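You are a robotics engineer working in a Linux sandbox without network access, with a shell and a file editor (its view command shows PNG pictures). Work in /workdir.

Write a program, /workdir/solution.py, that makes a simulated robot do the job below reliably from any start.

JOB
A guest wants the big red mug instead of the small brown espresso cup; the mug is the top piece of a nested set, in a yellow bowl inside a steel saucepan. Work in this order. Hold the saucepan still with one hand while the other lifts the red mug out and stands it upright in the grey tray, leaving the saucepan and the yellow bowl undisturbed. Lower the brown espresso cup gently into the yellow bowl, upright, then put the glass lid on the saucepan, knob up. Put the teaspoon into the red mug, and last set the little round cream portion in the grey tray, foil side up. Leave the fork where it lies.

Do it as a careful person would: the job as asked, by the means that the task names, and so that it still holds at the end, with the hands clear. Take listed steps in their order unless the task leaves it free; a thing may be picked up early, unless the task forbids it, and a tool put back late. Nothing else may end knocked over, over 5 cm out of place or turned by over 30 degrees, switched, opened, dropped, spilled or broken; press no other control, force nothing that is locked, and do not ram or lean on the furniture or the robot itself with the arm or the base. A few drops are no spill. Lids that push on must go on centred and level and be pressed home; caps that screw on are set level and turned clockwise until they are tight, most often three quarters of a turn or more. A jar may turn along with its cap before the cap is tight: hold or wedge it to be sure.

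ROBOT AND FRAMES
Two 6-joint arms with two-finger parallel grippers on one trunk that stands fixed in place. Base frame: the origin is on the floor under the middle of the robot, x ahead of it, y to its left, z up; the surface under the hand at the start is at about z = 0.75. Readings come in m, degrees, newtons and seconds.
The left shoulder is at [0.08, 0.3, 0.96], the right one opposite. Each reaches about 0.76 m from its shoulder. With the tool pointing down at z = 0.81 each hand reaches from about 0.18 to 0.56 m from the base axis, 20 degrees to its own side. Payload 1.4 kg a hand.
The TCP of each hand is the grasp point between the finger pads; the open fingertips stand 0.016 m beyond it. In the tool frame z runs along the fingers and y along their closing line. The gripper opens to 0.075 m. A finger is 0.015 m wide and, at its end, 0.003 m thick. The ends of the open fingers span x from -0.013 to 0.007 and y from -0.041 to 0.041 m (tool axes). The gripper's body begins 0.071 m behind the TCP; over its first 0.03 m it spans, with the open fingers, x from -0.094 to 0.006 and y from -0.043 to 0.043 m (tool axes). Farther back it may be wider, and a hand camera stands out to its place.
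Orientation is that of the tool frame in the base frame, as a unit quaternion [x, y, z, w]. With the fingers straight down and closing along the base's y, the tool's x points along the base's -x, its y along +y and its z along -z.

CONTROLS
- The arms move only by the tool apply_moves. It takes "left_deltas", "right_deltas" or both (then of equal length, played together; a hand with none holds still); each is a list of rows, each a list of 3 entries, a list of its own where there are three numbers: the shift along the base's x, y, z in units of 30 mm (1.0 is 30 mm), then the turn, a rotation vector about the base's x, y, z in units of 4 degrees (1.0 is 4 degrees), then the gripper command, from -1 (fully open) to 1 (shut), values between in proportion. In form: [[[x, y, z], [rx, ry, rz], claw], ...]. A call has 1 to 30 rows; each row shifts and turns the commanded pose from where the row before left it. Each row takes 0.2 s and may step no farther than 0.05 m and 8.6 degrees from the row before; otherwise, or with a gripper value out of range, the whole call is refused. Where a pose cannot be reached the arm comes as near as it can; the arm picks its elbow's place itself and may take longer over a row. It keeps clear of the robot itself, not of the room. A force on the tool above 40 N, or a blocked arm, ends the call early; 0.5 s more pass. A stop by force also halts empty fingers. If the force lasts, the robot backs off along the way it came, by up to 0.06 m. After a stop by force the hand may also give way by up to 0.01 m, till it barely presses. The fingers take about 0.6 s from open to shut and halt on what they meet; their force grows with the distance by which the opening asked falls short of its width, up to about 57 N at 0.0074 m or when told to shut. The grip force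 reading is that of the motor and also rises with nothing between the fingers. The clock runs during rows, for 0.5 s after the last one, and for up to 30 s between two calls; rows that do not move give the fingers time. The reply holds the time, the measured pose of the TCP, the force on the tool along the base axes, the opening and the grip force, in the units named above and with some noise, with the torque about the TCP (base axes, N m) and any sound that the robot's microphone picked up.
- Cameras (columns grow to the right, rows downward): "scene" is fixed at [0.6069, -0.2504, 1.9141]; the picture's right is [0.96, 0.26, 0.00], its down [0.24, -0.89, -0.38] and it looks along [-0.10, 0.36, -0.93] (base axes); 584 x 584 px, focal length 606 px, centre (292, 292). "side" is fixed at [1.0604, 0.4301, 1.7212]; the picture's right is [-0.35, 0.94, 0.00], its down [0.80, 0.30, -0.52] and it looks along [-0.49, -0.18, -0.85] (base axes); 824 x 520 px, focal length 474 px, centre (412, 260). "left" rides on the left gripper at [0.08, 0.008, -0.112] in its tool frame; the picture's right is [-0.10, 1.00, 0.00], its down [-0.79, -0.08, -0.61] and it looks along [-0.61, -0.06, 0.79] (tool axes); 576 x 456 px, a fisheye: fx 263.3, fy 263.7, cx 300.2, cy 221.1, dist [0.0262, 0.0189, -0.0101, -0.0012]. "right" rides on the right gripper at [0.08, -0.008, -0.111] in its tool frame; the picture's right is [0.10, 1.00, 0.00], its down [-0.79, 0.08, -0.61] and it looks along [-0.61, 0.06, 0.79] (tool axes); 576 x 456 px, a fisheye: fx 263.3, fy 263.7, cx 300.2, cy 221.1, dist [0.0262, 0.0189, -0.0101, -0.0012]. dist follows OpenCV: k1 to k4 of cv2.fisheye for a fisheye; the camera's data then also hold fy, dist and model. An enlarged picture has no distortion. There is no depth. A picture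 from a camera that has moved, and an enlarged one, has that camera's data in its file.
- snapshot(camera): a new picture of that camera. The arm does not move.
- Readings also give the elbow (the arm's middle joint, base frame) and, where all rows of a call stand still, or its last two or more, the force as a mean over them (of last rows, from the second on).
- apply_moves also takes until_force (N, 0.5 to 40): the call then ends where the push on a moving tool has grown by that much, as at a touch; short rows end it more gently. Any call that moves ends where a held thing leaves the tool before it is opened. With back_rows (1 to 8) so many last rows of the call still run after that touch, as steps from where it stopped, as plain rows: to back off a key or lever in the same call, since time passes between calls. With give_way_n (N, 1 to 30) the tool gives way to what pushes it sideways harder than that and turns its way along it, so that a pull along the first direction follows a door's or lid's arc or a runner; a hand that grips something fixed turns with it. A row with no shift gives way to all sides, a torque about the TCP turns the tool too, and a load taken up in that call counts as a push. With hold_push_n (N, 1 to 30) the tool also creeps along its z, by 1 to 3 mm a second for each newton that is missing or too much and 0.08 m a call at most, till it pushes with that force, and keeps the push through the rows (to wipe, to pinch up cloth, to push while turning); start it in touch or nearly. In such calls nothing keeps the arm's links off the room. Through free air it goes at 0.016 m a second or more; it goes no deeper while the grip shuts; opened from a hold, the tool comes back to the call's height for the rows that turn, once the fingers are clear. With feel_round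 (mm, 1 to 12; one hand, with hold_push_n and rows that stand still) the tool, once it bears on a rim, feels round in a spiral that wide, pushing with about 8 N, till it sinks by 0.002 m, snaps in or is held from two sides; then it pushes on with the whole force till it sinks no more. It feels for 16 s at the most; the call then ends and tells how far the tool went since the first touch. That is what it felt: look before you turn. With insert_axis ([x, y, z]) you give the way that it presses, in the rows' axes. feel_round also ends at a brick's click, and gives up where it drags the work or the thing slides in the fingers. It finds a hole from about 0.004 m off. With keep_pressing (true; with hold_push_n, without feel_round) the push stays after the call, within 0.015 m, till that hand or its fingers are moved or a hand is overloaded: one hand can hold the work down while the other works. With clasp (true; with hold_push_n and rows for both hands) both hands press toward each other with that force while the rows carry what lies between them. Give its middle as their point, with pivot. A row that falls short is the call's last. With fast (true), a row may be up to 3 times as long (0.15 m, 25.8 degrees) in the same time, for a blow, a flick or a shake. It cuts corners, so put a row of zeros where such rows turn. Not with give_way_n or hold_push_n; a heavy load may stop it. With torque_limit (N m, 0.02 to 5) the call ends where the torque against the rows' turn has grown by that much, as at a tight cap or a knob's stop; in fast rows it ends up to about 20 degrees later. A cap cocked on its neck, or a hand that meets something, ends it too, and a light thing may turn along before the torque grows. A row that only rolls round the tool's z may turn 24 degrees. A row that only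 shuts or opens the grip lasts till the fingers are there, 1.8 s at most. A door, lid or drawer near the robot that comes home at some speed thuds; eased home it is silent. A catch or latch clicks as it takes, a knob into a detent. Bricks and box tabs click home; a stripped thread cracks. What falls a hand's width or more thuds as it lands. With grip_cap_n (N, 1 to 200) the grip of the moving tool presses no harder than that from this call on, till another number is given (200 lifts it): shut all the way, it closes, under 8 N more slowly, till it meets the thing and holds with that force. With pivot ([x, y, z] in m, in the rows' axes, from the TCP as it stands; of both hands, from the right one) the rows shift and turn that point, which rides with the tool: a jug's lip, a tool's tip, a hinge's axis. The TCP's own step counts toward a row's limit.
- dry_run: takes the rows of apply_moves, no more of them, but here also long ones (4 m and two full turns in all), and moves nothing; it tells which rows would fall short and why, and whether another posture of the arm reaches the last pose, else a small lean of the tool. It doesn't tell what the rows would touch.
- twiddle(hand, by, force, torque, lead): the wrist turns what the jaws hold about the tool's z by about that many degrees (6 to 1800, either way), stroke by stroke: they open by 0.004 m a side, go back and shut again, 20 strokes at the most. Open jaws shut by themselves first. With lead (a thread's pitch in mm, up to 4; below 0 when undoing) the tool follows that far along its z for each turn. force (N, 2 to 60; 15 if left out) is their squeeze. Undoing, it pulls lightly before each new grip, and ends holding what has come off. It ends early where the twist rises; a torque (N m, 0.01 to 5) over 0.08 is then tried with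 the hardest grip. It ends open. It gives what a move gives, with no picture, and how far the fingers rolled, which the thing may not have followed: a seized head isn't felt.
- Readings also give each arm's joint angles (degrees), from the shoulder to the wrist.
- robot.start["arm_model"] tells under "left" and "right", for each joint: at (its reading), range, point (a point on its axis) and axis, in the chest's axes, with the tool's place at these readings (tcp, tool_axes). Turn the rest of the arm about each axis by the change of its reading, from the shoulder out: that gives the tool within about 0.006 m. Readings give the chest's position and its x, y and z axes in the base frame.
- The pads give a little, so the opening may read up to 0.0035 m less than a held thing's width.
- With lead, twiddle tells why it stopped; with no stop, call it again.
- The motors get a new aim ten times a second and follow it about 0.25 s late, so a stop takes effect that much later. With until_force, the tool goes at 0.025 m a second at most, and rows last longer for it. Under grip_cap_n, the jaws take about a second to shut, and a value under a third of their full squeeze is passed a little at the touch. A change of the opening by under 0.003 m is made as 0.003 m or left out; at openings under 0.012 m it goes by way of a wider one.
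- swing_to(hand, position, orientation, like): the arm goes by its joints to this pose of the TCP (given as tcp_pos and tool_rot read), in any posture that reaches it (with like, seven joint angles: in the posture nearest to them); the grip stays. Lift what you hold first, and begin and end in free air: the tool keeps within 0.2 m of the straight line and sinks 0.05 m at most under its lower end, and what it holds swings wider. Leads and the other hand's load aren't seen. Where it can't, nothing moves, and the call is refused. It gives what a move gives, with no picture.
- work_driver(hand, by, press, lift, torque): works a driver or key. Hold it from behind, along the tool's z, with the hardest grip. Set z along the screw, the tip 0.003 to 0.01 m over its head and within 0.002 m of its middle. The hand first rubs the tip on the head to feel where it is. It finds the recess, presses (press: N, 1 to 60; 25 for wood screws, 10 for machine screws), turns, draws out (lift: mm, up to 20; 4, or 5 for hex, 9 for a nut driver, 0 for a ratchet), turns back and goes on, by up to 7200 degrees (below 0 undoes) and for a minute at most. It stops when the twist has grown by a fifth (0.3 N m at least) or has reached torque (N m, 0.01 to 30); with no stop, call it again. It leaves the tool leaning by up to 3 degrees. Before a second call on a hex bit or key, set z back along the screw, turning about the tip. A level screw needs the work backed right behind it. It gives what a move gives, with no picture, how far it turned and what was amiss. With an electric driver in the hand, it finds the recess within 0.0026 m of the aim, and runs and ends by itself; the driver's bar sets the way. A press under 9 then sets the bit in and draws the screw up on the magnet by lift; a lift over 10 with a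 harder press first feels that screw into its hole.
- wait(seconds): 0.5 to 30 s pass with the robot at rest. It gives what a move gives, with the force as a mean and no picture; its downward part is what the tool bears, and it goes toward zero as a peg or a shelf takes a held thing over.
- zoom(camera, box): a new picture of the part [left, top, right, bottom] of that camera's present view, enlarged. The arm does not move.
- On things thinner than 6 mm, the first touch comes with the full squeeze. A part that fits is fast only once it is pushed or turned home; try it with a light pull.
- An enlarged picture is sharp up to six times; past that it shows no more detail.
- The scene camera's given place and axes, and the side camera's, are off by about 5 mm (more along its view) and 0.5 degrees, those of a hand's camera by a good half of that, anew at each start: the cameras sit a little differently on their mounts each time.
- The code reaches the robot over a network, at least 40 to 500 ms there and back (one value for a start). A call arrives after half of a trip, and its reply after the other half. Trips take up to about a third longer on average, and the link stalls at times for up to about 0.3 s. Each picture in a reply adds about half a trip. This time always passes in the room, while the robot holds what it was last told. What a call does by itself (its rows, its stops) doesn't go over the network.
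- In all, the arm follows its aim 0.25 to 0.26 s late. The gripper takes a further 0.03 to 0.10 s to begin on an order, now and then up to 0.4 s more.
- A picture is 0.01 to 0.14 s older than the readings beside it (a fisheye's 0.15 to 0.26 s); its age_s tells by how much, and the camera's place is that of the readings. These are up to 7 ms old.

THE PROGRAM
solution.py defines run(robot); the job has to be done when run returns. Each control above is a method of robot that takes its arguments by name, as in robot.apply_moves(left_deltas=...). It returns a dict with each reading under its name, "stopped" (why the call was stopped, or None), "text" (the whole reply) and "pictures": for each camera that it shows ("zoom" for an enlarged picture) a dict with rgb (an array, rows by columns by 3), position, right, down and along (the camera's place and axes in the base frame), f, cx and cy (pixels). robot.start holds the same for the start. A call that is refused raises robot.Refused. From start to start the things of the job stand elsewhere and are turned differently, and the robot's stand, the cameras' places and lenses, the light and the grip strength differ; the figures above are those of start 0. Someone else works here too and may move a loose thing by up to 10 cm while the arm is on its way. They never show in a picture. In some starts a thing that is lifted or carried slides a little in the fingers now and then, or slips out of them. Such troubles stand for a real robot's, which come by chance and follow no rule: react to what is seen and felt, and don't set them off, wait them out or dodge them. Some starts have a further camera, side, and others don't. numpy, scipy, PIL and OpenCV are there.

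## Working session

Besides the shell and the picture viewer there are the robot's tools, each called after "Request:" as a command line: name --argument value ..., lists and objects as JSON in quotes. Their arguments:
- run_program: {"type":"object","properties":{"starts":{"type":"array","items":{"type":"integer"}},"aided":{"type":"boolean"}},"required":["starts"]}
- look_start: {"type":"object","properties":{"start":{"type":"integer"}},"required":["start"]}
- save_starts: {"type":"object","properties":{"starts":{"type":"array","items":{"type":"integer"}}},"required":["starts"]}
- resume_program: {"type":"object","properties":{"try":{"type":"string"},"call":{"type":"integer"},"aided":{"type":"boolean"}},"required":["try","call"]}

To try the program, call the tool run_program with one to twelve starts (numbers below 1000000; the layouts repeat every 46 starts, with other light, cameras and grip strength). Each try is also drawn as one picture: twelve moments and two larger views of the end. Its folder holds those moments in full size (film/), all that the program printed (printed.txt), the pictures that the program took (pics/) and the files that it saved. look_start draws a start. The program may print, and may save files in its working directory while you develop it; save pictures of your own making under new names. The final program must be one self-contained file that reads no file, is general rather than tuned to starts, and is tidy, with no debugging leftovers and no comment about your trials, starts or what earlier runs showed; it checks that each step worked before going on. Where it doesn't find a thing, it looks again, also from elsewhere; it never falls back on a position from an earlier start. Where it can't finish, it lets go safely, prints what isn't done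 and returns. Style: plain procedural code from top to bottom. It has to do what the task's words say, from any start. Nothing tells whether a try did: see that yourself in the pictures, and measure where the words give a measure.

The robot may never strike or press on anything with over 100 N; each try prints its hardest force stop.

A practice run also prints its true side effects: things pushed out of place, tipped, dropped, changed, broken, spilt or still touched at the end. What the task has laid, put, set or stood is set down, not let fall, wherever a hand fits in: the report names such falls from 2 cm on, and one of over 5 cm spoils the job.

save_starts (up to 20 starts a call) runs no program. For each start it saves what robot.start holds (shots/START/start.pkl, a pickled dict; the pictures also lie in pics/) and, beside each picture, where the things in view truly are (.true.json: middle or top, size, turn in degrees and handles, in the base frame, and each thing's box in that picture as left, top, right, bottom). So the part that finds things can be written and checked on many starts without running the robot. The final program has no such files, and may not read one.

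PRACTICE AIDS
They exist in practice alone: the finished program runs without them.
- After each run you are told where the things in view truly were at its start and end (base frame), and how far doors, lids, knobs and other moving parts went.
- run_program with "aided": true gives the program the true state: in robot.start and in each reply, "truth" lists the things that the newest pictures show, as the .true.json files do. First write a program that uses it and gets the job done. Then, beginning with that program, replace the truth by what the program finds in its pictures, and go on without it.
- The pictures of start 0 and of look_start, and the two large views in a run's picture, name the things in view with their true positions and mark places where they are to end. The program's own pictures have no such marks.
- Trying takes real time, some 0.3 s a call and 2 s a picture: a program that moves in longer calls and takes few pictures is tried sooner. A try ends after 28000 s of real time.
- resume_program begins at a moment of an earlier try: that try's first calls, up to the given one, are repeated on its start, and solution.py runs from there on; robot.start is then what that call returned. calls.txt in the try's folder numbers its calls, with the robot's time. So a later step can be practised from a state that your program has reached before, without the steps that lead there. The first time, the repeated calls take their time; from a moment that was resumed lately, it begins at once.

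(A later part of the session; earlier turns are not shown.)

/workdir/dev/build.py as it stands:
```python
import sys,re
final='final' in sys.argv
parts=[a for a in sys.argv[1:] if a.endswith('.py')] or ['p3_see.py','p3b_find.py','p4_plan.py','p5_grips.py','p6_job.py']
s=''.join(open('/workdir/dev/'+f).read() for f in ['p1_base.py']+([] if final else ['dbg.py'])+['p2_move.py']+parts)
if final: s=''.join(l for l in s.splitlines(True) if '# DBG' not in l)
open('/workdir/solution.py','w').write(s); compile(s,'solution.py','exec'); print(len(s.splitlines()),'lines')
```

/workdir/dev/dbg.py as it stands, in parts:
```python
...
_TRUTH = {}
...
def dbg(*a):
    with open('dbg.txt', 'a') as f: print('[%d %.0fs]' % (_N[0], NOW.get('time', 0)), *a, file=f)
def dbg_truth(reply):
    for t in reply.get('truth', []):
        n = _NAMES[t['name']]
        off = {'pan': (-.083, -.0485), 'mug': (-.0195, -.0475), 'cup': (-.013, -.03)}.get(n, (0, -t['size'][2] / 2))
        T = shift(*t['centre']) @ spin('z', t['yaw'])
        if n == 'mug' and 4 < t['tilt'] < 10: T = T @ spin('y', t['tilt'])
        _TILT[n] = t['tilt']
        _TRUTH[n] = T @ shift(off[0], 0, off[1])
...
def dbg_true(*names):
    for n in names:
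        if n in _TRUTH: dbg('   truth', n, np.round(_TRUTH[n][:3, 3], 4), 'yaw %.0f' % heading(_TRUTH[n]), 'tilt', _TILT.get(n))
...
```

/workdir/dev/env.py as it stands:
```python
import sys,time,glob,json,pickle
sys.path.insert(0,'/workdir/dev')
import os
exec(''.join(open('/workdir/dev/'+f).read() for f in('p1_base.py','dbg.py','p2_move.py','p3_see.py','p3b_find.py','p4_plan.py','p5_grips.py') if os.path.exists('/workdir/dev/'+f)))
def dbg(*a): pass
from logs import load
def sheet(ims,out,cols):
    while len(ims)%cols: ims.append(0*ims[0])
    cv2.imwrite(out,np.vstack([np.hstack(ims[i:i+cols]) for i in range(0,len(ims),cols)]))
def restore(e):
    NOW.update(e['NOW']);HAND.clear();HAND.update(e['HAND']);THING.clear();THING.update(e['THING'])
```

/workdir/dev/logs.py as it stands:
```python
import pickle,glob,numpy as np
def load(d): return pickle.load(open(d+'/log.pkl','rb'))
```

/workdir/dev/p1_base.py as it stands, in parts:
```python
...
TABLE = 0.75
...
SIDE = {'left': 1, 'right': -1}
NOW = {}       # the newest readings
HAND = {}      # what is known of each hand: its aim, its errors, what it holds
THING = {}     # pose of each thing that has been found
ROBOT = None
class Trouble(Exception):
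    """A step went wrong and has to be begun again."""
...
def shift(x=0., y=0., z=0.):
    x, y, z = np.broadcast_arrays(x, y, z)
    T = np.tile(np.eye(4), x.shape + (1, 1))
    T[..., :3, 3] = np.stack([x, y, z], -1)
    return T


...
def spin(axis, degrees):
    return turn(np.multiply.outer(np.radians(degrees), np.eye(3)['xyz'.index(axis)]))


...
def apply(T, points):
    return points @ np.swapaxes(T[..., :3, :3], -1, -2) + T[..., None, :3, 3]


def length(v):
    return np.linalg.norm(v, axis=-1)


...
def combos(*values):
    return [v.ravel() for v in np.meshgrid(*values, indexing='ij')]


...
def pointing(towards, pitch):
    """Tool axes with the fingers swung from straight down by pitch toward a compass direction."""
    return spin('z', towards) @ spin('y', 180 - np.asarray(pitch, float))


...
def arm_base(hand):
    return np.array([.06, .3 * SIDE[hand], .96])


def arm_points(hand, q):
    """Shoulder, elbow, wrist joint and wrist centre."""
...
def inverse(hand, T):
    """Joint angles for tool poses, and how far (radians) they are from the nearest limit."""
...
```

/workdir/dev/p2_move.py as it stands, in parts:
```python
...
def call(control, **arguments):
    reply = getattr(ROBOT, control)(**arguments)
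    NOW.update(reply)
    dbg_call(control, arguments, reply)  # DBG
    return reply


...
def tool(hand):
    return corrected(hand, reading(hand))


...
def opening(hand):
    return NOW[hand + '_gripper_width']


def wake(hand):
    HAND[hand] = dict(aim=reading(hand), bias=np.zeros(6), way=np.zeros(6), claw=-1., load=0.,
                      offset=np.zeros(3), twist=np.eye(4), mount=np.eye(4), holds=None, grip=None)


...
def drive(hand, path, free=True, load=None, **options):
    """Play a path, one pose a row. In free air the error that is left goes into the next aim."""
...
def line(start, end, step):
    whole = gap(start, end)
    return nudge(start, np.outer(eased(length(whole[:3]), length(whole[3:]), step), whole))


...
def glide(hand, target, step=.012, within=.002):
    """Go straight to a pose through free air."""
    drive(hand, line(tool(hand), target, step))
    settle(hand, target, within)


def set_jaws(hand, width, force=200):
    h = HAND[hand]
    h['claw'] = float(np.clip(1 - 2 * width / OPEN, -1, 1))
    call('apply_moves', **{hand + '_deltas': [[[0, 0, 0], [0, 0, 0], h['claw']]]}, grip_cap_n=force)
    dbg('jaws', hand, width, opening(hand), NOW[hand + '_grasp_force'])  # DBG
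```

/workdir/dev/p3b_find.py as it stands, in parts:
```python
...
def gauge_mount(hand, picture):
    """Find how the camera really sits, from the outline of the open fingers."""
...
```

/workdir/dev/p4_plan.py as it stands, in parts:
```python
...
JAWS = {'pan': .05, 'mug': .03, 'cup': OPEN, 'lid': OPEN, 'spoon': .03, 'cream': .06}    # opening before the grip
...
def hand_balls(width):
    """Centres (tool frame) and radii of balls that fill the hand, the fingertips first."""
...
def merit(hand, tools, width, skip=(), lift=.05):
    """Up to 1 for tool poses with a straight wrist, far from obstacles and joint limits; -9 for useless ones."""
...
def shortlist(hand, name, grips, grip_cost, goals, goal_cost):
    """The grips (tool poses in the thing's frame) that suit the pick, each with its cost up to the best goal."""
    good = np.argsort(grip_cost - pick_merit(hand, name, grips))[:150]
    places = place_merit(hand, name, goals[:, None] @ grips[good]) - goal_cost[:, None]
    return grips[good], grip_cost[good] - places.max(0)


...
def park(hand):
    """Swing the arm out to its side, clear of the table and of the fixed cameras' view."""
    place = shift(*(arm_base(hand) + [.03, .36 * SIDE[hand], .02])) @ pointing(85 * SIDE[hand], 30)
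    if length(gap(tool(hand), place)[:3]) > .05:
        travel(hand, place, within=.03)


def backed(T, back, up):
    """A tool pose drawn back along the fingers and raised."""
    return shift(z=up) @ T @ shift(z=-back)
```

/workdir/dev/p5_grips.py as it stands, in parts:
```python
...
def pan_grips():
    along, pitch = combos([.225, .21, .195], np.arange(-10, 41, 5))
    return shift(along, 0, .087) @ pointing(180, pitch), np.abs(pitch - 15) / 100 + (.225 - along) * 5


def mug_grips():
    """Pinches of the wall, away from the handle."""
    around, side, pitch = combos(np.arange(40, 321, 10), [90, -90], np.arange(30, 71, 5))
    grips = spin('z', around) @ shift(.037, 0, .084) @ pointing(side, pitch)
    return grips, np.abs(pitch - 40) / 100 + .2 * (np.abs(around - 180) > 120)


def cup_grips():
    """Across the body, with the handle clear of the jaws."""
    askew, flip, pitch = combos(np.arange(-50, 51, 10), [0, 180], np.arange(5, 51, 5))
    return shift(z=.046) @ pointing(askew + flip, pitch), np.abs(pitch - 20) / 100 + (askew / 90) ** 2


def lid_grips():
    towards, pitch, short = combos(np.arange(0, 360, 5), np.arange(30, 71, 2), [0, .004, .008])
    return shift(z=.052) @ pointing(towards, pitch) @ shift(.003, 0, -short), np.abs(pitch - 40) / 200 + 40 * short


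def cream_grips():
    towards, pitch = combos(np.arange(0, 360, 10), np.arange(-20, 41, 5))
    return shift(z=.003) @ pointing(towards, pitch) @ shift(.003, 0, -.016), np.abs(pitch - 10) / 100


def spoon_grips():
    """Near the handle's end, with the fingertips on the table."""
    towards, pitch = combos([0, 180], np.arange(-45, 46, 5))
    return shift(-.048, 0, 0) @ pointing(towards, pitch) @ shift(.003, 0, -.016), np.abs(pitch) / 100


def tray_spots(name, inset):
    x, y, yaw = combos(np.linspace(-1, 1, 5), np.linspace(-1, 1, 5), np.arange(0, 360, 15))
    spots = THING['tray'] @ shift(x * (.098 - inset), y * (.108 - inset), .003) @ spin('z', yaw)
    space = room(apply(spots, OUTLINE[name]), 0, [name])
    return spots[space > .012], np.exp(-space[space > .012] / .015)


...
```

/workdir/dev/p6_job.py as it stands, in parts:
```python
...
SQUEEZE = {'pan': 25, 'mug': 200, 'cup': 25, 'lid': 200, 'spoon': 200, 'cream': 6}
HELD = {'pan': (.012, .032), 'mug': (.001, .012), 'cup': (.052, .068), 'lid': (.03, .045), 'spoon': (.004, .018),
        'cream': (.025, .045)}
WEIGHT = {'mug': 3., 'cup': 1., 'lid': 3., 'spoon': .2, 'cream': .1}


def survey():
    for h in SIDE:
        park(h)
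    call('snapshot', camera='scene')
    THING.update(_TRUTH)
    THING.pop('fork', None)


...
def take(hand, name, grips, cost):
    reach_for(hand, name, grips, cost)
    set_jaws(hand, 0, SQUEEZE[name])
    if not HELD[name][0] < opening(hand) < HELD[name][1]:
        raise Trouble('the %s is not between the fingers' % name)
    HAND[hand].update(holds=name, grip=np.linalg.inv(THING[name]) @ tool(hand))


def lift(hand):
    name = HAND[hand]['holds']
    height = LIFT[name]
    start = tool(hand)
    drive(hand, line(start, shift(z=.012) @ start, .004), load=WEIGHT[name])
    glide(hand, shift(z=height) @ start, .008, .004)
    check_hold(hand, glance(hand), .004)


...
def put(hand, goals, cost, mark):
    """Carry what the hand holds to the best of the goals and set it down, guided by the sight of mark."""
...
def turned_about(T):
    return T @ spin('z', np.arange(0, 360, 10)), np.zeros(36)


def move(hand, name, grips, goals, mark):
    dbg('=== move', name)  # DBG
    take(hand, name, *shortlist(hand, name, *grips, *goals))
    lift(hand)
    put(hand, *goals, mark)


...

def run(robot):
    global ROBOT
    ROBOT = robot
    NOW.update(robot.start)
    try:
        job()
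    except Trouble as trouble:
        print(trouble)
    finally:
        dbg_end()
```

```bash
cd /workdir/dev; python3 - <<'E'
s=open('p6_job.py').read()
s=s.replace('''def survey():
    for h in SIDE:
        park(h)
''','''def survey():
    for h in SIDE:
        if HAND[h]['holds'] != 'pan':
            park(h)
''')
s=s.replace("WEIGHT = {'mug': 3.,","WEIGHT = {'mug': 3.8,")
s=s.replace('''    glide(hand, shift(z=height) @ start, .008, .004)
''','''    drive(hand, line(tool(hand), shift(z=.03) @ start, .006))
    glide(hand, shift(z=height) @ start, .01, .004)
''')
a=s.index('def move('); b=s.index('def run(')
s=s[:a]+'''def recover(hand):
    """After trouble: open the fingers if they have lost their hold, and get up and away."""
    h = HAND[hand]
    name = h['holds']
    if name:
        call('wait', seconds=.5)
    if name and not HELD[name][0] < opening(hand) < HELD[name][1]:
        h.update(holds=None, grip=None, load=0.)
    if not h['holds'] and h['claw'] > .9:
        set_jaws(hand, max(.03, opening(hand) + .01))
    drive(hand, line(tool(hand), backed(tool(hand), .02, .04), .008), free=False)


def move(hand, name, grips, goals, mark):
    for _ in range(4):
        dbg('=== move', name)  # DBG
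        try:
            if not HAND[hand]['holds']:
                take(hand, name, *shortlist(hand, name, *grips, *goals()))
                lift(hand)
            put(hand, *goals(), mark)
            return
        except Trouble as trouble:
            dbg('TROUBLE', trouble)  # DBG
            recover(hand)
            survey()
    raise Trouble('gave up on ' + name)


def job():
    for hand in SIDE:
        wake(hand)
        gauge_mount(hand, ROBOT.start['pictures'][hand])
    survey()
    take('left', 'pan', *pan_grips())
    move('right', 'mug', mug_grips(), mug_goals, 'tray')
    set_jaws('left', JAWS['pan'])
    HAND['left']['holds'] = None
    glide('left', backed(tool('left'), .02, .05))
    survey()
    dbg_true('pan', 'bowl', 'mug')
    move('left', 'cup', cup_grips(), lambda: turned_about(shift(*THING['bowl'][:2, 3], TABLE + .012)), 'pan')
    survey()
    dbg_true('pan', 'bowl', 'cup')
    move('left', 'lid', lid_grips(), lambda: turned_about(THING['pan'] @ shift(z=.085)), 'pan')
    survey()
    dbg_true('pan', 'lid')
    move('left', 'spoon', spoon_grips(), spoon_goals, 'mug')
    survey()
    dbg_true('mug', 'spoon')
    move('right', 'cream', cream_grips(), lambda: tray_spots('cream', .035), 'tray')
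    survey()


'''+s[b:]
s=s.replace("'mug': (.001, .012)","'mug': (.002, .014)")
open('p6_job.py','w').write(s)
s=open('dbg.py').read()
s=s.replace("if n == 'mug' and 4 < t['tilt'] < 10:","if n == 'mug' and t['tilt'] == 7:")
open('dbg.py','w').write(s)
E
cd ..; python3 dev/build.py
```

```text
1064 lines
```

Request:
run_program --starts '[0,1]' --aided true

```text
start 0: the program ran to its end; ended at 414 s after 198 calls; force stops 0; side effects: teaspoon is still touched; picture: runs/016_start0/film.png
truly, at the start (base frame, m): saucepan middle [0.467, 0.13, 0.799], turned 180.0 degrees; red mug middle [0.526, 0.13, 0.823], turned -180.0 degrees; spoon tray middle [0.478, -0.097, 0.764], turned -98.0 degrees; yellow bowl middle [0.544, 0.13, 0.785], turned -180.0 degrees; espresso cup middle [0.487, 0.373, 0.78], turned 75.0 degrees; saucepan lid middle [0.793, 0.309, 0.779], turned 56.0 degrees; teaspoon middle [0.237, 0.425, 0.755], turned -89.0 degrees; cream portion middle [0.263, -0.12, 0.759], turned -172.0 degrees; fork middle [0.75, -0.15, 0.756], turned -180.0 degrees
truly, at the end (base frame, m): saucepan middle [0.478, 0.126, 0.799], turned 180.0 degrees; red mug middle [0.474, -0.063, 0.802], turned 146.0 degrees; spoon tray middle [0.478, -0.097, 0.764], turned -98.0 degrees; yellow bowl middle [0.563, 0.125, 0.786], turned -175.0 degrees; espresso cup middle [0.576, 0.124, 0.799], turned -10.0 degrees; saucepan lid middle [0.565, 0.124, 0.868], turned 31.0 degrees; teaspoon middle [0.086, 0.631, 0.937], turned -94.0 degrees; cream portion middle [0.263, -0.12, 0.759], turned -172.0 degrees
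gave up on spoon

start 1: the program ran to its end; ended at 160 s after 65 calls; force stops 0; side effects: saucepan is still touched; picture: runs/016_start1/film.png
truly, at the start (base frame, m): saucepan middle [0.517, 0.18, 0.799], turned 180.0 degrees; red mug middle [0.576, 0.18, 0.823], turned -180.0 degrees; spoon tray middle [0.465, -0.161, 0.764], turned 52.0 degrees; yellow bowl middle [0.594, 0.18, 0.785], turned -180.0 degrees; espresso cup middle [0.501, 0.39, 0.78], turned 77.0 degrees; saucepan lid middle [0.77, 0.391, 0.779], turned 178.0 degrees; teaspoon middle [0.304, 0.36, 0.755], turned -103.0 degrees; cream portion middle [0.465, 0.051, 0.759], turned 158.0 degrees; fork middle [0.8, -0.1, 0.756], turned -180.0 degrees
truly, at the end (base frame, m): saucepan middle [0.516, 0.181, 0.799], turned 180.0 degrees; red mug middle [0.578, 0.195, 0.82], turned -171.0 degrees; spoon tray middle [0.465, -0.161, 0.764], turned 52.0 degrees; yellow bowl middle [0.596, 0.185, 0.785], turned -171.0 degrees; espresso cup middle [0.501, 0.39, 0.78], turned 77.0 degrees; saucepan lid middle [0.77, 0.391, 0.779], turned 178.0 degrees; teaspoon middle [0.304, 0.36, 0.755], turned -103.0 degrees; cream portion middle [0.465, 0.051, 0.759], turned 158.0 degrees
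gave up on mug
```

```bash
cd /workdir; for d in runs/016*; do echo $d; sed -n '/=== move mug/,$p' $d/dbg.txt | grep -v ' drive \|travel' | cut -c1-130; done
```

```text
runs/016_start0
[16 36s] === move mug
[16 36s] grip right mug value 1.60 [ 37.  53.  58.   9.  -8. -11.]
[17 39s] jaws right 0.03 0.0303 0.0
[20 51s] LOOK r mug doubt 0.014 q 0.87 [-6.6 -1.  -8.5] [-7.4  3.6  0. ] offset [0. 0. 0.] #4
[20 51s] grip right mug value 1.29 [41. 56. 51. 16.  4. -5.]
[22 54s] LOOK r mug doubt 0.007 q 0.87 [ 6.1 -1.8 -2.8] [-0.6 -1.5 -0. ] offset [ -3. -19.  -3.] #5
[24 56s] LOOK r mug doubt 0.004 q 0.82 [-0.7 -4.2 -1.7] [0.2 0.1 0. ] offset [ -6. -19.   0.] #6
[26 58s] LOOK r mug doubt 0.004 q 0.58 [ 5.7 -2.  -0.8] [-0.3 -1.1 -0. ] offset [ -5. -15.   2.] #7
[28 61s] LOOK r mug doubt 0.004 q 0.69 [ 0.2 -1.4 -1.2] [ 0.5 -0.   0. ] offset [ -9. -13.   2.] #8
[31 64s] jaws right 0 0.0114 56.9
[36 72s] HOLD r mug doubt 0.004 q 0.55 [ 2.4 -1.6  0.5] [ 1.  -2.1  0. ] offset [ -9. -11.   4.] #9
[36 72s] put mug value 0.75 [ 0.481 -0.078  0.753]
[39 80s] HOLD r mug doubt 0.003 q 0.55 [-1.5 -2.3 -0.2] [-1.2  2.3 -0. ] offset [ -9. -11.   4.] #10
[39 80s] LOOK r tray doubt 0.014 q 0.62 [ 7.3 -2.8 -4.3] [ 3.2 -2.4 -0.9] offset [ -9. -11.   4.] #11
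[41 83s] HOLD r mug doubt 0.003 q 0.55 [ 1.3  2.1 -0.4] [ 1.3 -1.2  0. ] offset [-10.   1.   9.] #12
[41 83s] LOOK r tray doubt 0.005 q 0.71 [ 0.1  0.3 -0.4] [ 0.5 -0.3 -0.1] offset [-10.   1.   9.] #13
[43 88s] touched mug early 3.0
[45 89s] jaws right 0.03 0.0297 0.1
[48 95s] jaws left 0.05 0.0504 0.0
[56 118s]    truth pan [0.55  0.131 0.75 ] yaw 180 tilt 0
[56 118s]    truth bowl [0.544 0.131 0.754] yaw -177 tilt 14
[56 118s]    truth mug [ 0.49  -0.074  0.754] yaw 146 tilt 0
[56 118s] === move cup
[56 118s] grip left cup value 1.60 [  4.  37.  85.  45. -23. -59.]
[57 119s] jaws left 0.075 0.075 0.0
[60 126s] LOOK l cup doubt 0.014 q 0.71 [ 7.5  2.1 -2.8] [ 0.4 -0.3  0. ] offset [ 4. -1. -0.] #14
[60 126s] grip left cup value 1.59 [  4.  38.  83.  45. -23. -59.]
[62 129s] LOOK l cup doubt 0.004 q 0.80 [-0.7  3.1  0.3] [ 0.1 -0.1 -0. ] offset [-3. -2.  3.] #15
[64 132s] LOOK l cup doubt 0.004 q 0.84 [-0.   0.6  0.7] [ 0.1  0.1 -0. ] offset [-2. -4.  3.] #16
[66 134s] LOOK l cup doubt 0.004 q 0.90 [-0.4 -0.8  0.3] [-0.1  0.   0. ] offset [-2. -5.  2.] #17
[71 140s] jaws left 0 0.0612 21.5
[75 145s] HOLD l cup doubt 0.004 q 0.93 [-0.2 -1.4  1.4] [ 0.1 -0.1 -0. ] offset [-2. -4.  2.] #18
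[75 145s] put cup value 0.80 [0.544 0.131 0.762]
[77 152s] HOLD l cup doubt 0.003 q 0.98 [-0.3  0.9  0. ] [ 0.1  0.4 -0. ] offset [-2. -4.  2.] #19
[77 152s] LOOK l pan doubt 0.014 q 0.86 [ 0.4 -3.8 -6.5] [2.2 1.5 0.2] offset [-2. -4.  2.] #20
[83 160s] HOLD l cup doubt 0.003 q 0.98 [-0.2  0.3  0.5] [-0.  0. -0.] offset [-7.  7.  8.] #21
[83 160s] LOOK l pan doubt 0.005 q 0.81 [0.8 6.3 2. ] [-0.4  0.   0. ] offset [-7.  7.  8.] #22
[86 165s] HOLD l cup doubt 0.003 q 0.78 [-0.8 -1.6 -0.2] [-1.   0.3 -0. ] offset [-8. -0.  6.] #23
[86 165s] LOOK l pan doubt 0.004 q 0.84 [-3.9 -2.5  4.3] [-0.8 -0.2 -0.6] offset [-8. -0.  6.] #24
[88 169s] touched cup early 7.3
[90 171s] jaws left 0.075 0.075 0.0
[95 185s]    truth pan [0.55  0.131 0.75 ] yaw 180 tilt 0
[95 185s]    truth bowl [0.551 0.13  0.755] yaw -176 tilt 0
[95 185s]    truth cup [0.551 0.132 0.769] yaw -11 tilt 3
[95 185s] === move lid
[95 185s] grip left lid value 0.87 [ 0. 88. 10. 16. -2. -0.]
[96 186s] jaws left 0.075 0.075 0.0
[100 197s] LOOK l lid doubt 0.014 q 0.65 [5.3 1.8 1.6] [ 1.3  0.7 -0. ] offset [-4.  1.  1.] #25
[100 197s] grip left lid value 0.67 [-0. 88. 10. 15. -3.  1.]
[102 200s] LOOK l lid doubt 0.004 q 0.60 [-2.5 -3.2  0.7] [-0.1  0.2  0. ] offset [-11.   2.  -1.] #26
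[104 203s] LOOK l lid doubt 0.004 q 0.70 [0.3 1.  0.8] [-0.6 -0.9  0. ] offset [-8.  5. -2.] #27
[106 205s] LOOK l lid doubt 0.004 q 0.58 [1.1 3.1 0.4] [-0.  -0.3 -0. ] offset [-8.  3. -2.] #28
[111 211s] jaws left 0 0.0396 56.7
[115 216s] HOLD l lid doubt 0.004 q 0.71 [ 0.6 -2.   1.3] [-0.7  0.2 -0. ] offset [-8. -0. -3.] #29
[115 216s] put lid value 0.96 [0.55  0.131 0.836]
[119 227s] HOLD l lid doubt 0.003 q 0.70 [-0.1 -0.6 -0.1] [-0.5  0.2 -0. ] offset [-8. -0. -3.] #30
[119 227s] LOOK l pan doubt 0.014 q 0.81 [  0.5 -13.7 -11.2] [-0.8  0.9 -0. ] offset [-8. -0. -3.] #31
[121 230s] HOLD l lid doubt 0.003 q 0.64 [0.7 2.  0.5] [ 0.8 -0.6  0. ] offset [-12.  11.   8.] #32
[121 230s] LOOK l pan doubt 0.005 q 0.52 [-0.4  2.1  2.7] [-0.3 -0.4  0. ] offset [-12.  11.   8.] #33
[123 233s] HOLD l lid doubt 0.003 q 0.64 [ 0.2 -0.  -0. ] [-0.2  0.2 -0. ] offset [-11.   8.   6.] #34
[123 233s] LOOK l pan doubt 0.004 q 0.56 [-1.1  3.2  0.1] [0.8 1.4 0. ] offset [-11.   8.   6.] #35
[129 241s] touched lid early 11.7
[131 244s] jaws left 0.075 0.0747 0.0
[136 257s]    truth pan [0.561 0.126 0.75 ] yaw 180 tilt 0
[136 257s]    truth lid [0.565 0.124 0.839] yaw 31 tilt 2
[136 257s] === move spoon
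[136 257s] grip left spoon value 1.68 [ 50.  28. 113.  44.   3. -42.]
[137 258s] jaws left 0.03 0.0303 0.1
[139 262s] LOOK l spoon doubt 0.014 q 0.87 [-15.3   9.6  -4.2] [ 3.7 -2.2 -0.2] offset [-13.   7.   6.] #36
[139 262s] grip left spoon value 1.68 [ 53.  23. 120.  37.   3. -38.]
[141 266s] LOOK l spoon doubt 0.004 q 0.80 [1.6 4.3 0.2] [ 0.3 -0.   0.3] offset [7. 5. 6.] #37
[143 268s] LOOK l spoon doubt 0.004 q 0.87 [1.6 0.4 1. ] [ 0.2 -0.1  0. ] offset [5. 1. 6.] #38
[149 275s] LOOK l spoon doubt 0.004 q 0.92 [ 0.9  0.7 -0.9] [-0.2 -0.3  0.2] offset [4. 1. 5.] #39
[154 280s] jaws left 0 0.0138 56.8
[158 286s] HOLD l spoon doubt 0.004 q 0.75 [-7.2 -2.   0.1] [-3.2  0.7  1.3] offset [3. 0. 6.] #40
[158 286s] put spoon value 0.75 [ 0.495 -0.08   0.821]
[162 300s] HOLD l spoon doubt 0.003 q 0.93 [2.3 1.3 0.7] [-0.   0.5 -0.2] offset [3. 0. 6.] #41
[162 300s] LOOK l mug doubt 0.014 q 0.00 [0. 0. 0.] [0. 0. 0.] offset [3. 0. 6.] #42
[162 300s] TROUBLE the left hand does not see the mug where it was
[168 318s] === move spoon
[168 318s] put spoon value 0.72 [ 0.495 -0.08   0.821]
[172 332s] HOLD l spoon doubt 0.003 q 0.94 [ 0.2  0.  -0.4] [ 0.4 -0.1 -0.3] offset [3. 0. 6.] #43
[172 332s] LOOK l mug doubt 0.014 q 0.00 [0. 0. 0.] [0. 0. 0.] offset [3. 0. 6.] #44
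[172 332s] TROUBLE the left hand does not see the mug where it was
[178 350s] === move spoon
[178 350s] put spoon value 0.72 [ 0.495 -0.08   0.821]
[182 364s] HOLD l spoon doubt 0.003 q 0.92 [0.3 0.  0.2] [ 0.  -0.3 -0.1] offset [3. 0. 6.] #45
[182 364s] LOOK l mug doubt 0.014 q 0.00 [0. 0. 0.] [0. 0. 0.] offset [3. 0. 6.] #46
[182 364s] TROUBLE the left hand does not see the mug where it was
[188 382s] === move spoon
[188 382s] put spoon value 0.72 [ 0.495 -0.08   0.821]
[192 396s] HOLD l spoon doubt 0.003 q 0.94 [ 0.4  0.1 -0.4] [-0.1 -0.3  0. ] offset [3. 0. 6.] #47
[192 396s] LOOK l mug doubt 0.014 q 0.00 [0. 0. 0.] [0. 0. 0.] offset [3. 0. 6.] #48
[192 396s] TROUBLE the left hand does not see the mug where it was
runs/016_start1
[21 41s] === move mug
[21 41s] grip right mug value 1.06 [40. 66. 47. -9.  1. -4.]
[22 44s] jaws right 0.03 0.0304 0.0
[27 59s] LOOK r mug doubt 0.014 q 0.66 [-12.5  -1.9  15.5] [ 0.2 -5.  -0. ] offset [0. 0. 0.] #4
[27 59s] grip right mug value 1.17 [ 42.  60.  55. -10.   4.  -7.]
[29 61s] LOOK r mug doubt 0.004 q 0.68 [-3.2  4.5  0.1] [-0.3  0.9 -0. ] offset [ 23.   2. -13.] #5
[35 67s] LOOK r mug doubt 0.004 q 0.44 [-5.1 -1.1 -0.4] [ 4.1 -1.6  0. ] offset [ 25.  -3. -14.] #6
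[35 67s] TROUBLE the right hand does not see the mug where it was
[39 84s] === move mug
[39 84s] grip right mug value 1.06 [43. 64. 48. -5.  6. -1.]
[40 86s] jaws right 0.03 0.0304 0.0
[45 101s] LOOK r mug doubt 0.014 q 0.78 [24.6  0.8  3.1] [-6.6 -5.5 -0. ] offset [ 25.  -3. -14.] #7
[45 101s] grip right mug value 0.66 [44. 70. 35.  2. 10. -9.]
[49 107s] LOOK r mug doubt 0.004 q 0.47 [3.2 2.7 3.6] [ 1.5 -1.7  0. ] offset [ 13. -19. -21.] #8
[49 107s] TROUBLE the right hand does not see the mug where it was
[53 123s] === move mug
[53 123s] grip right mug value 0.55 [44. 71. 32.  3.  9. -9.]
[54 125s] jaws right 0.03 0.0304 0.0
[58 139s] LOOK r mug doubt 0.014 q 0.81 [ 8.3  9.  -2.2] [-4.   0.1 -0. ] offset [ 13. -19. -21.] #9
[58 139s] grip right mug value -8.50 [52. 75.  6. 61. 19.  5.]
[58 139s] TROUBLE the right hand has no way to take the mug
[62 154s] === move mug
[62 154s] grip right mug value -8.27 [ 46.  78.   6. 137.  -8. 171.]
[62 154s] TROUBLE the right hand has no way to take the mug
```

View /workdir/runs/016_start0/fits.jpg

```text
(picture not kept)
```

View /workdir/runs/016_start1/fits.jpg

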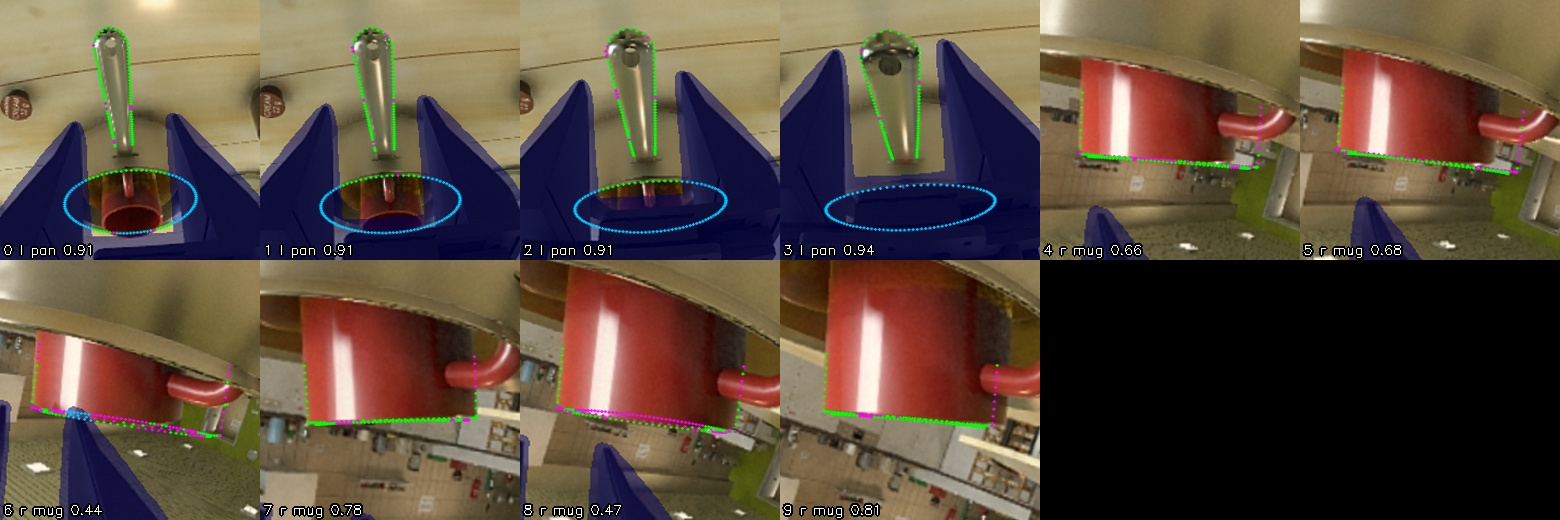

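```bash
cd /workdir; sed -n '/put cup/,/=== move spoon/p' runs/016_start0/dbg.txt | grep  ' drive \|touched\|jaws' | cut -c1-150
```

```text
[76 152s]  drive l 29 at [0.544 0.133 0.939] miss [ 0.9 -0.6 -2.3] [0.2 0.  0.1] bias [1. 1. 5.] elb 46 F [-11.8, 4.3, -4.3] 
[78 156s]  drive l 11 at [0.545 0.133 0.894] miss [-0.3 -1.5 -1.9] [-0.   0.2  0.1] bias [2. 0. 2.] elb 49 F [-1.3, 1.5, 0.4] 
[79 157s]  drive l 2 at [0.547 0.129 0.89 ] miss [-2.1  2.5  1.7] [ 0.1  0.4 -0.1] bias [ 1. -1.  1.] elb 48 F [4.4, 0.0, -0.2] 
[80 158s]  drive l 2 at [0.543 0.132 0.888] miss [ 1.6 -1.1  3.5] [-0.1 -0.4 -0.2] bias [-1.  1.  2.] elb 49 F [7.3, -2.6, -1.7] 
[81 159s]  drive l 2 at [0.543 0.131 0.893] miss [ 1.9  0.2 -0.8] [-0.  -0.3  0.3] bias [1. 0. 6.] elb 49 F [-0.8, 0.6, -3.4] 
[82 160s]  drive l 2 at [0.545 0.133 0.892] miss [-0.5 -1.5 -0.6] [-0.3  0.2  0. ] bias [3. 0. 5.] elb 49 F [-4.2, 1.1, -1.4] 
[84 164s]  drive l 9 at [0.545 0.13  0.85 ] miss [-0.3  0.9 -3.8] [ 0.2  0.  -0.2] bias [ 2. -1.  4.] elb 56 F [0.2, 0.0, 0.5] 
[85 165s]  drive l 2 at [0.545 0.132 0.846] miss [-0.3 -0.8  0.1] [-0.2  0.2  0.1] bias [ 2. -0.  0.] elb 57 F [-7.6, 2.9, 0.4] 
[87 167s]  drive l 6 at [0.546 0.132 0.819] miss [-0.9  0.   0.2] [ 0.1 -0.  -0.1] bias [ 2. -1.  1.] elb 61 F [1.5, 0.2, 1.1] 
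[88 169s]  drive l 8 at [0.551 0.129 0.814] miss [ -6.    2.1 -13.3] [0.6 1.3 0.1] bias [ 1. -1.  1.] elb 61 F [-3.2, 1.1, 6.0] contact
[88 169s] touched cup early 7.3
[89 170s]  drive l 1 at [0.552 0.13  0.815] miss [-0.6 -1.  -0.5] [-0.   0.1 -0.2] bias [0. 0. 0.] elb 61 F [-3.9, 0.7, 0.7] contact
[90 171s] jaws left 0.075 0.075 0.0
[91 174s]  drive l 9 at [0.548 0.132 0.836] miss [-1.   0.3  3.1] [ 0.1  0.2 -0.1] bias [0. 0. 0.] elb 62 F [2.1, -1.8, -1.4] 
[92 176s]  drive l 9 at [0.532 0.136 0.901] miss [2.9 0.2 1.9] [-0.1 -0.4  0.2] bias [-1.  0.  3.] elb 59 F [-0.1, 0.7, -2.2] 
[94 185s]  drive l 42 at [0.094 0.662 0.983] miss [-4.3 -1.9 -3.3] [-0.2  0.2  0.1] bias [2. 0. 5.] elb 91 F [1.3, 3.0, 1.2] 
[96 186s] jaws left 0.075 0.075 0.0
[98 196s]  drive l 43 at [0.724 0.307 0.861] miss [3.4 0.4 1.8] [ 0.2 -0.  -0.6] bias [-2. -1.  2.] elb 60 F [-5.4, -0.2, 1.6] 
[99 197s]  drive l 2 at [0.729 0.308 0.864] miss [-0.8 -0.1 -1.2] [0.3 0.2 0.1] bias [ 1. -1.  4.] elb 58 F [-7.0, -0.7, 1.9] 
[101 200s]  drive l 9 at [0.755 0.306 0.839] miss [0.5 1.9 0.3] [-0.1 -0.1 -0. ] bias [ 0. -1.  2.] elb 42 F [-7.8, 0.6, 1.3] 
[103 203s]  drive l 6 at [0.778 0.308 0.819] miss [-1.   0.4  0.5] [ 0.  -0.1  0.4] bias [1. 1. 3.] elb 27 F [-11.2, 0.1, 2.3] 
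[105 205s]  drive l 5 at [0.788 0.309 0.8  ] miss [ 0.2 -0.4  0.5] [-0.1  0.  -0.1] bias [-0.  1.  3.] elb 18 F [-15.3, -0.5, 2.9] 
[107 207s]  drive l 2 at [0.789 0.31  0.803] miss [-1.4 -0.7 -1.9] [-0.   0.5  0.1] bias [-0.  1.  4.] elb 18 F [0.4, 0.2, 1.4] 
[108 208s]  drive l 2 at [0.788 0.308 0.802] miss [ 0.1  1.3 -1.2] [-0.2 -0.3 -0.2] bias [-1.  0.  2.] elb 17 F [4.0, -0.5, -1.9] 
[109 209s]  drive l 2 at [0.787 0.31  0.799] miss [ 1.1 -0.8  1.8] [ 0.3 -0.2  0.1] bias [-1.  1.  0.] elb 19 F [8.5, -0.8, -2.3] 
[110 210s]  drive l 2 at [0.787 0.307 0.799] miss [0.6 1.4 1.6] [ 0.  -0.2  0.1] bias [-0.  0.  2.] elb 18 F [-12.9, -0.2, 2.2] 
[111 211s] jaws left 0 0.0396 56.7
[112 213s]  drive l 6 at [0.785 0.308 0.805] miss [ 3.3 -0.6  7.2] [-0.2 -1.4 -0.1] bias [0. 2. 4.] elb 18 F [2.0, 0.1, -5.3] 
[113 215s]  drive l 7 at [0.785 0.307 0.823] miss [2.9 0.7 6.9] [-0.  -1.6  0.2] bias [ 4.  1. 11.] elb 17 F [13.5, 0.2, -6.6] 
[114 216s]  drive l 4 at [0.788 0.308 0.837] miss [ 0.2 -0.5  3.1] [-0.  -0.4 -0.2] bias [ 7.  2. 18.] elb 17 F [2.2, 0.9, -5.8] 
[117 225s]  drive l 35 at [0.547 0.136 0.953] miss [-2.1 -2.6 -9.1] [-0.6  1.1 -0.2] bias [ 7.  1. 21.] elb 104 F [6.8, -2.9, -3.3] 
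[118 227s]  drive l 4 at [0.545 0.134 0.944] miss [ 0.  -0.9 -0.3] [-0.   0.2  0.1] bias [ 5. -1. 12.] elb 105 F [-3.1, 0.9, -2.7] 
[120 230s]  drive l 9 at [0.545 0.134 0.915] miss [ 0.1 -0.7 -0.4] [-0.5 -0.1  0.1] bias [ 5. -2. 12.] elb 106 F [-0.1, 0.9, -0.8] 
[122 233s]  drive l 3 at [0.545 0.132 0.901] miss [0.2 0.4 0.3] [ 0.3 -0.  -0.1] bias [ 5. -3. 11.] elb 107 F [0.4, -1.0, -1.4] 
[124 235s]  drive l 3 at [0.544 0.133 0.899] miss [ 0.8 -0.8 -1.6] [ 0.5  0.5 -0.3] bias [ 5. -2. 11.] elb 106 F [-5.1, 1.7, -1.9] 
[125 236s]  drive l 2 at [0.544 0.13  0.9  ] miss [ 0.1  1.8 -2.5] [-0.1  0.3  0.3] bias [ 6. -3. 10.] elb 105 F [-5.2, 2.8, -0.5] 
[126 237s]  drive l 2 at [0.546 0.133 0.9  ] miss [-1.2 -0.5 -2.2] [ 0.1  0.2 -0. ] bias [ 6. -1.  7.] elb 105 F [-1.0, -0.8, 0.1] 
[127 238s]  drive l 2 at [0.545 0.131 0.9  ] miss [-0.9  0.8 -2.2] [0.1 0.2 0.2] bias [ 5. -2.  5.] elb 105 F [-2.2, 1.1, 1.7] 
[128 239s]  drive l 2 at [0.545 0.131 0.9  ] miss [-0.7  1.3 -2. ] [0.  0.3 0.1] bias [ 4. -1.  3.] elb 105 F [-3.3, 1.9, 1.5] 
[129 241s]  drive l 9 at [0.554 0.13  0.895] miss [ -9.5   2.2 -17.7] [1.3 3.2 0.1] bias [3. 0. 1.] elb 106 F [-4.6, 0.9, 3.6] contact
[129 241s] touched lid early 11.7
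[130 242s]  drive l 1 at [0.554 0.129 0.896] miss [ 0.1  0.5 -0.4] [-0. -0.  0.] bias [0. 0. 0.] elb 106 F [-2.3, -0.1, 1.8] contact
[131 244s] jaws left 0.075 0.0747 0.0
[132 246s]  drive l 7 at [0.545 0.133 0.912] miss [-1.4  0.4  1.7] [ 0.1  0.4 -0.2] bias [0. 0. 0.] elb 108 F [4.2, -1.7, -1.5] 
[133 248s]  drive l 8 at [0.519 0.145 0.962] miss [-0.2  0.  -0.8] [-0.  -0.1 -0.2] bias [-1.  0.  2.] elb 111 F [4.1, -2.2, -1.5] 
[135 257s]  drive l 41 at [0.088 0.66  0.979] miss [ 1.8 -0.2  1.4] [-0.2 -0.6  0.2] bias [-2.  0.  1.] elb 93 F [-0.4, 0.6, -2.7] 
```

```bash
cd /workdir; cat /tmp/t1.py | head -20; cat > /tmp/b1.py <<'E'
exec(open('/workdir/dev/env.py').read())
def body(hand,T,w):
    c,r=hand_balls(w);A=arm_points(hand,inverse(hand,T)[0])
    t=np.linspace(0,1,6)[:,None]
    arm=np.concatenate([A[...,k:k+1,:]*(1-t)+A[...,k+1:k+2,:]*t for k in range(3)],-2)
    return np.concatenate([apply(T,c),arm],-2),np.r_[r,np.full(18,.042)]
for s in range(46):
    S=pickle.load(open(f'shots/{s}/start.pkl','rb'));NOW.update(S);_TRUTH.clear()
    for c in('scene','side'): dbg_truth({'truth':json.load(open(f'shots/{s}/pics/000_{c}.true.json'))['things']})
    THING.clear();THING.update(_TRUTH)
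    for h in SIDE: wake(h)
    d=length(THING['pan'][:2,3]-arm_base('right')[:2])
    # option A: least pitch with 15 mm to spare
    around,side,pitch=combos(np.arange(40,321,10),[90,-90],np.arange(20,91,2))
    G=THING['mug']@spin('z',around)@shift(.037,0,.084)@pointing(side,pitch)
    q,sp=inverse('right',G);ok=(sp>0)&(q[:,2]>np.radians(27))
    pa=pitch[ok].min() if ok.any() else 99
    # option B
    al,tw,pi,ro=combos([.13,.16,.19,.22],np.arange(45,136,15),[65,75,85],[90,-90])
    Hh=THING['pan']@shift(al,0,.085)@pointing(180+tw,pi)@spin('z',ro)
    m=merit('right',Hh,.04,[('pan',1)])
    P,R=body('right',Hh[m>.3],.01)
    spots,cost=tray_spots('mug',.06);spots=spots[::24//8]
    around,side,pitch=combos(np.arange(60,301,30),[90,-90],[20,35])
    g=spin('z',around)@shift(.037,0,.078)@pointing(side,pitch)
    mp=merit('left',THING['mug']@g,.03,[('mug',0)]);g=g[mp>.3]
    Tp=(spots[:,None]@g).reshape(-1,4,4);ml=merit('left',Tp,.03,['mug']);Tp=Tp[np.argsort(-ml)[:min(150,(ml>.4).sum())]]
    best=-1
    if len(Tp) and len(P):
        Q,RQ=body('left',Tp,.03)
        for k in range(len(P)):
            cl=(length(Q[:,:,None]-P[k])-RQ[:,None]-R).min((1,2))
            if cl.max()>best: best=cl.max();arg=(al[m>.3][k],tw[m>.3][k],pi[m>.3][k],ro[m>.3][k],round(m[m>.3][k],2),Tp[cl.argmax()][:2,3])
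    print(s,'pan',THING['pan'][:2,3],'tray',THING['tray'][:2,3],'d %.3f A pitch %d'%(d,pa),'| B clear %.3f'%best,*(arg if best>-1 else (len(Tp),len(P))))
E
time python3 /tmp/b1.py
```

```text
import json,time
src=''.join(open('dev/'+f).read() for f in('p1_base.py','dbg.py','p2_move.py','p4_plan.py','p5_grips.py'))
exec(src)
import pickle
def desc(hand,T):
    q,sp=inverse(hand,T);return 'p%2.0f y%3.0f r%4.0f'%(180-np.degrees(q[1:4].sum()),*np.degrees(q[4:]))
for s in range(46):
    t0=time.time()
    S=pickle.load(open(f'shots/{s}/start.pkl','rb'));NOW.update(S);_TRUTH.clear()
    for c in('scene','side'): dbg_truth({'truth':json.load(open(f'shots/{s}/pics/000_{c}.true.json'))['things']})
    THING.clear();THING.update(_TRUTH);[wake(h) for h in SIDE]
    out=[]
    g,c=pan_grips();m=merit('left',THING['pan']@g,.05,[('pan',1)])-c;T=THING['pan']@g[m.argmax()];out.append('pan %.1f %s'%(m.max(),desc('left',T)))
    NOW['left_tcp_pos']=T[:3,3];NOW['left_tool_rot']=Rotation.from_matrix(T[:3,:3]).as_quat();NOW['left_gripper_width']=.02;HAND['left']['holds']='pan'
    def go(hand,name,grips,w,goals,lift):
        g,v=pick_and_place(hand,name,*grips,w,*goals,lift)
        if v<-5: out.append(name+' NONE');return
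        m=merit(hand,goals[0]@g,w,[name],lift)-goals[1];G=goals[0][m.argmax()]
        out.append('%s %.1f %s>%s'%(name,v,desc(hand,THING[name]@g),desc(hand,G@g)));THING[name]=G
    go('right','mug',mug_grips(),.03,mug_goals(),.08);HAND['left']['holds']=None
0 pan [0.55 0.13] tray [ 0.478 -0.097] d 0.652 A pitch 38 | B clear 0.090 0.22 45 65 90 0.35 [ 0.518 -0.046]
1 pan [0.6  0.18] tray [ 0.465 -0.161] d 0.722 A pitch 58 | B clear 0.079 0.19 45 85 -90 0.53 [ 0.475 -0.08 ]
2 pan [0.6  0.13] tray [ 0.514 -0.22 ] d 0.690 A pitch 48 | B clear -1.000 0 82
3 pan [0.55 0.13] tray [ 0.526 -0.116] d 0.652 A pitch 38 | B clear 0.068 0.22 45 65 90 0.35 [ 0.548 -0.041]
4 pan [0.55 0.13] tray [ 0.452 -0.192] d 0.652 A pitch 38 | B clear 0.063 0.22 75 65 -90 0.69 [ 0.453 -0.107]
5 pan [0.55 0.18] tray [ 0.492 -0.242] d 0.686 A pitch 46 | B clear -1.000 0 75
6 pan [0.55 0.13] tray [ 0.456 -0.189] d 0.652 A pitch 38 | B clear 0.063 0.19 60 65 -90 0.73 [ 0.452 -0.129]
7 pan [0.55 0.13] tray [ 0.401 -0.267] d 0.652 A pitch 38 | B clear -1.000 0 63
8 pan [0.5  0.18] tray [ 0.458 -0.211] d 0.651 A pitch 38 | B clear 0.076 0.19 75 65 -90 0.52 [ 0.474 -0.13 ]
9 pan [0.55 0.13] tray [ 0.433 -0.294] d 0.652 A pitch 38 | B clear -1.000 0 63
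10 pan [0.55 0.13] tray [ 0.431 -0.281] d 0.652 A pitch 38 | B clear -1.000 0 63
11 pan [0.55 0.13] tray [ 0.516 -0.3  ] d 0.652 A pitch 38 | B clear -1.000 0 63
12 pan [0.5  0.18] tray [ 0.445 -0.169] d 0.651 A pitch 38 | B clear 0.081 0.19 75 65 -90 0.52 [ 0.477 -0.097]
13 pan [0.55 0.13] tray [ 0.467 -0.116] d 0.652 A pitch 38 | B clear 0.085 0.22 45 65 90 0.35 [ 0.531 -0.057]
14 pan [0.55 0.13] tray [ 0.473 -0.266] d 0.652 A pitch 38 | B clear -1.000 0 63
15 pan [0.55 0.13] tray [ 0.48  -0.235] d 0.652 A pitch 38 | B clear -1.000 0 63
16 pan [0.55 0.13] tray [ 0.494 -0.268] d 0.652 A pitch 38 | B clear -1.000 0 63
17 pan [0.55 0.18] tray [ 0.457 -0.162] d 0.686 A pitch 46 | B clear 0.087 0.22 45 65 90 0.33 [ 0.488 -0.123]
18 pan [0.6  0.18] tray [ 0.536 -0.125] d 0.722 A pitch 58 | B clear 0.065 0.13 45 85 -90 0.82 [ 0.513 -0.077]
19 pan [0.55 0.18] tray [ 0.41  -0.235] d 0.686 A pitch 46 | B clear 0.048 0.19 45 85 90 0.49 [ 0.447 -0.165]
20 pan [0.45 0.23] tray [ 0.326 -0.146] d 0.658 A pitch 40 | B clear 0.058 0.13 75 65 -90 0.69 [ 0.394 -0.116]
21 pan [0.55 0.13] tray [ 0.483 -0.297] d 0.652 A pitch 38 | B clear -1.000 0 63
22 pan [0.55 0.13] tray [ 0.459 -0.259] d 0.652 A pitch 38 | B clear -1.000 0 63
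23 pan [0.55 0.13] tray [ 0.466 -0.259] d 0.652 A pitch 38 | B clear -1.000 0 63
24 pan [0.55 0.13] tray [ 0.436 -0.255] d 0.652 A pitch 38 | B clear -1.000 0 63
25 pan [0.55 0.13] tray [ 0.458 -0.26 ] d 0.652 A pitch 38 | B clear -1.000 0 63
26 pan [0.6  0.13] tray [ 0.557 -0.152] d 0.690 A pitch 48 | B clear -1.000 0 82
27 pan [0.55 0.18] tray [ 0.454 -0.211] d 0.686 A pitch 46 | B clear 0.063 0.19 45 85 90 0.49 [ 0.467 -0.143]
28 pan [0.55 0.13] tray [ 0.558 -0.303] d 0.652 A pitch 38 | B clear -1.000 0 63
29 pan [0.55 0.13] tray [ 0.429 -0.274] d 0.652 A pitch 38 | B clear -1.000 0 63
30 pan [0.55 0.18] tray [ 0.507 -0.212] d 0.686 A pitch 46 | B clear -1.000 0 75
31 pan [0.55 0.13] tray [ 0.459 -0.146] d 0.652 A pitch 38 | B clear 0.067 0.22 45 65 90 0.35 [ 0.515 -0.09 ]
32 pan [0.5  0.18] tray [ 0.41  -0.203] d 0.651 A pitch 38 | B clear 0.075 0.19 75 65 -90 0.52 [ 0.456 -0.145]
33 pan [0.5  0.18] tray [ 0.406 -0.131] d 0.651 A pitch 38 | B clear 0.076 0.19 75 65 -90 0.52 [ 0.446 -0.091]
34 pan [0.55 0.13] tray [ 0.501 -0.226] d 0.652 A pitch 38 | B clear -1.000 0 63
35 pan [0.5  0.18] tray [ 0.448 -0.064] d 0.651 A pitch 38 | B clear 0.064 0.16 60 65 -90 0.36 [ 0.431 -0.097]
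36 pan [0.55 0.13] tray [ 0.523 -0.245] d 0.652 A pitch 38 | B clear -1.000 0 63
37 pan [0.55 0.13] tray [ 0.498 -0.225] d 0.652 A pitch 38 | B clear -1.000 0 63
38 pan [0.55 0.13] tray [ 0.481 -0.233] d 0.652 A pitch 38 | B clear -1.000 0 63
39 pan [0.55 0.13] tray [ 0.374 -0.226] d 0.652 A pitch 38 | B clear 0.058 0.22 75 65 -90 0.69 [ 0.437 -0.17 ]
40 pan [0.55 0.13] tray [ 0.502 -0.155] d 0.652 A pitch 38 | B clear 0.055 0.22 45 65 90 0.35 [ 0.526 -0.06 ]
41 pan [0.6  0.13] tray [ 0.529 -0.228] d 0.690 A pitch 48 | B clear -1.000 0 82
42 pan [0.55 0.13] tray [ 0.441 -0.269] d 0.652 A pitch 38 | B clear -1.000 0 63
43 pan [0.55 0.13] tray [ 0.47  -0.226] d 0.652 A pitch 38 | B clear -1.000 0 63
44 pan [0.55 0.13] tray [ 0.465 -0.293] d 0.652 A pitch 38 | B clear -1.000 0 63
45 pan [0.55 0.13] tray [ 0.438 -0.191] d 0.652 A pitch 38 | B clear 0.063 0.22 75 65 -90 0.69 [ 0.446 -0.11 ]
real	0m4.210s
user	0m3.783s
sys	0m0.520s
```

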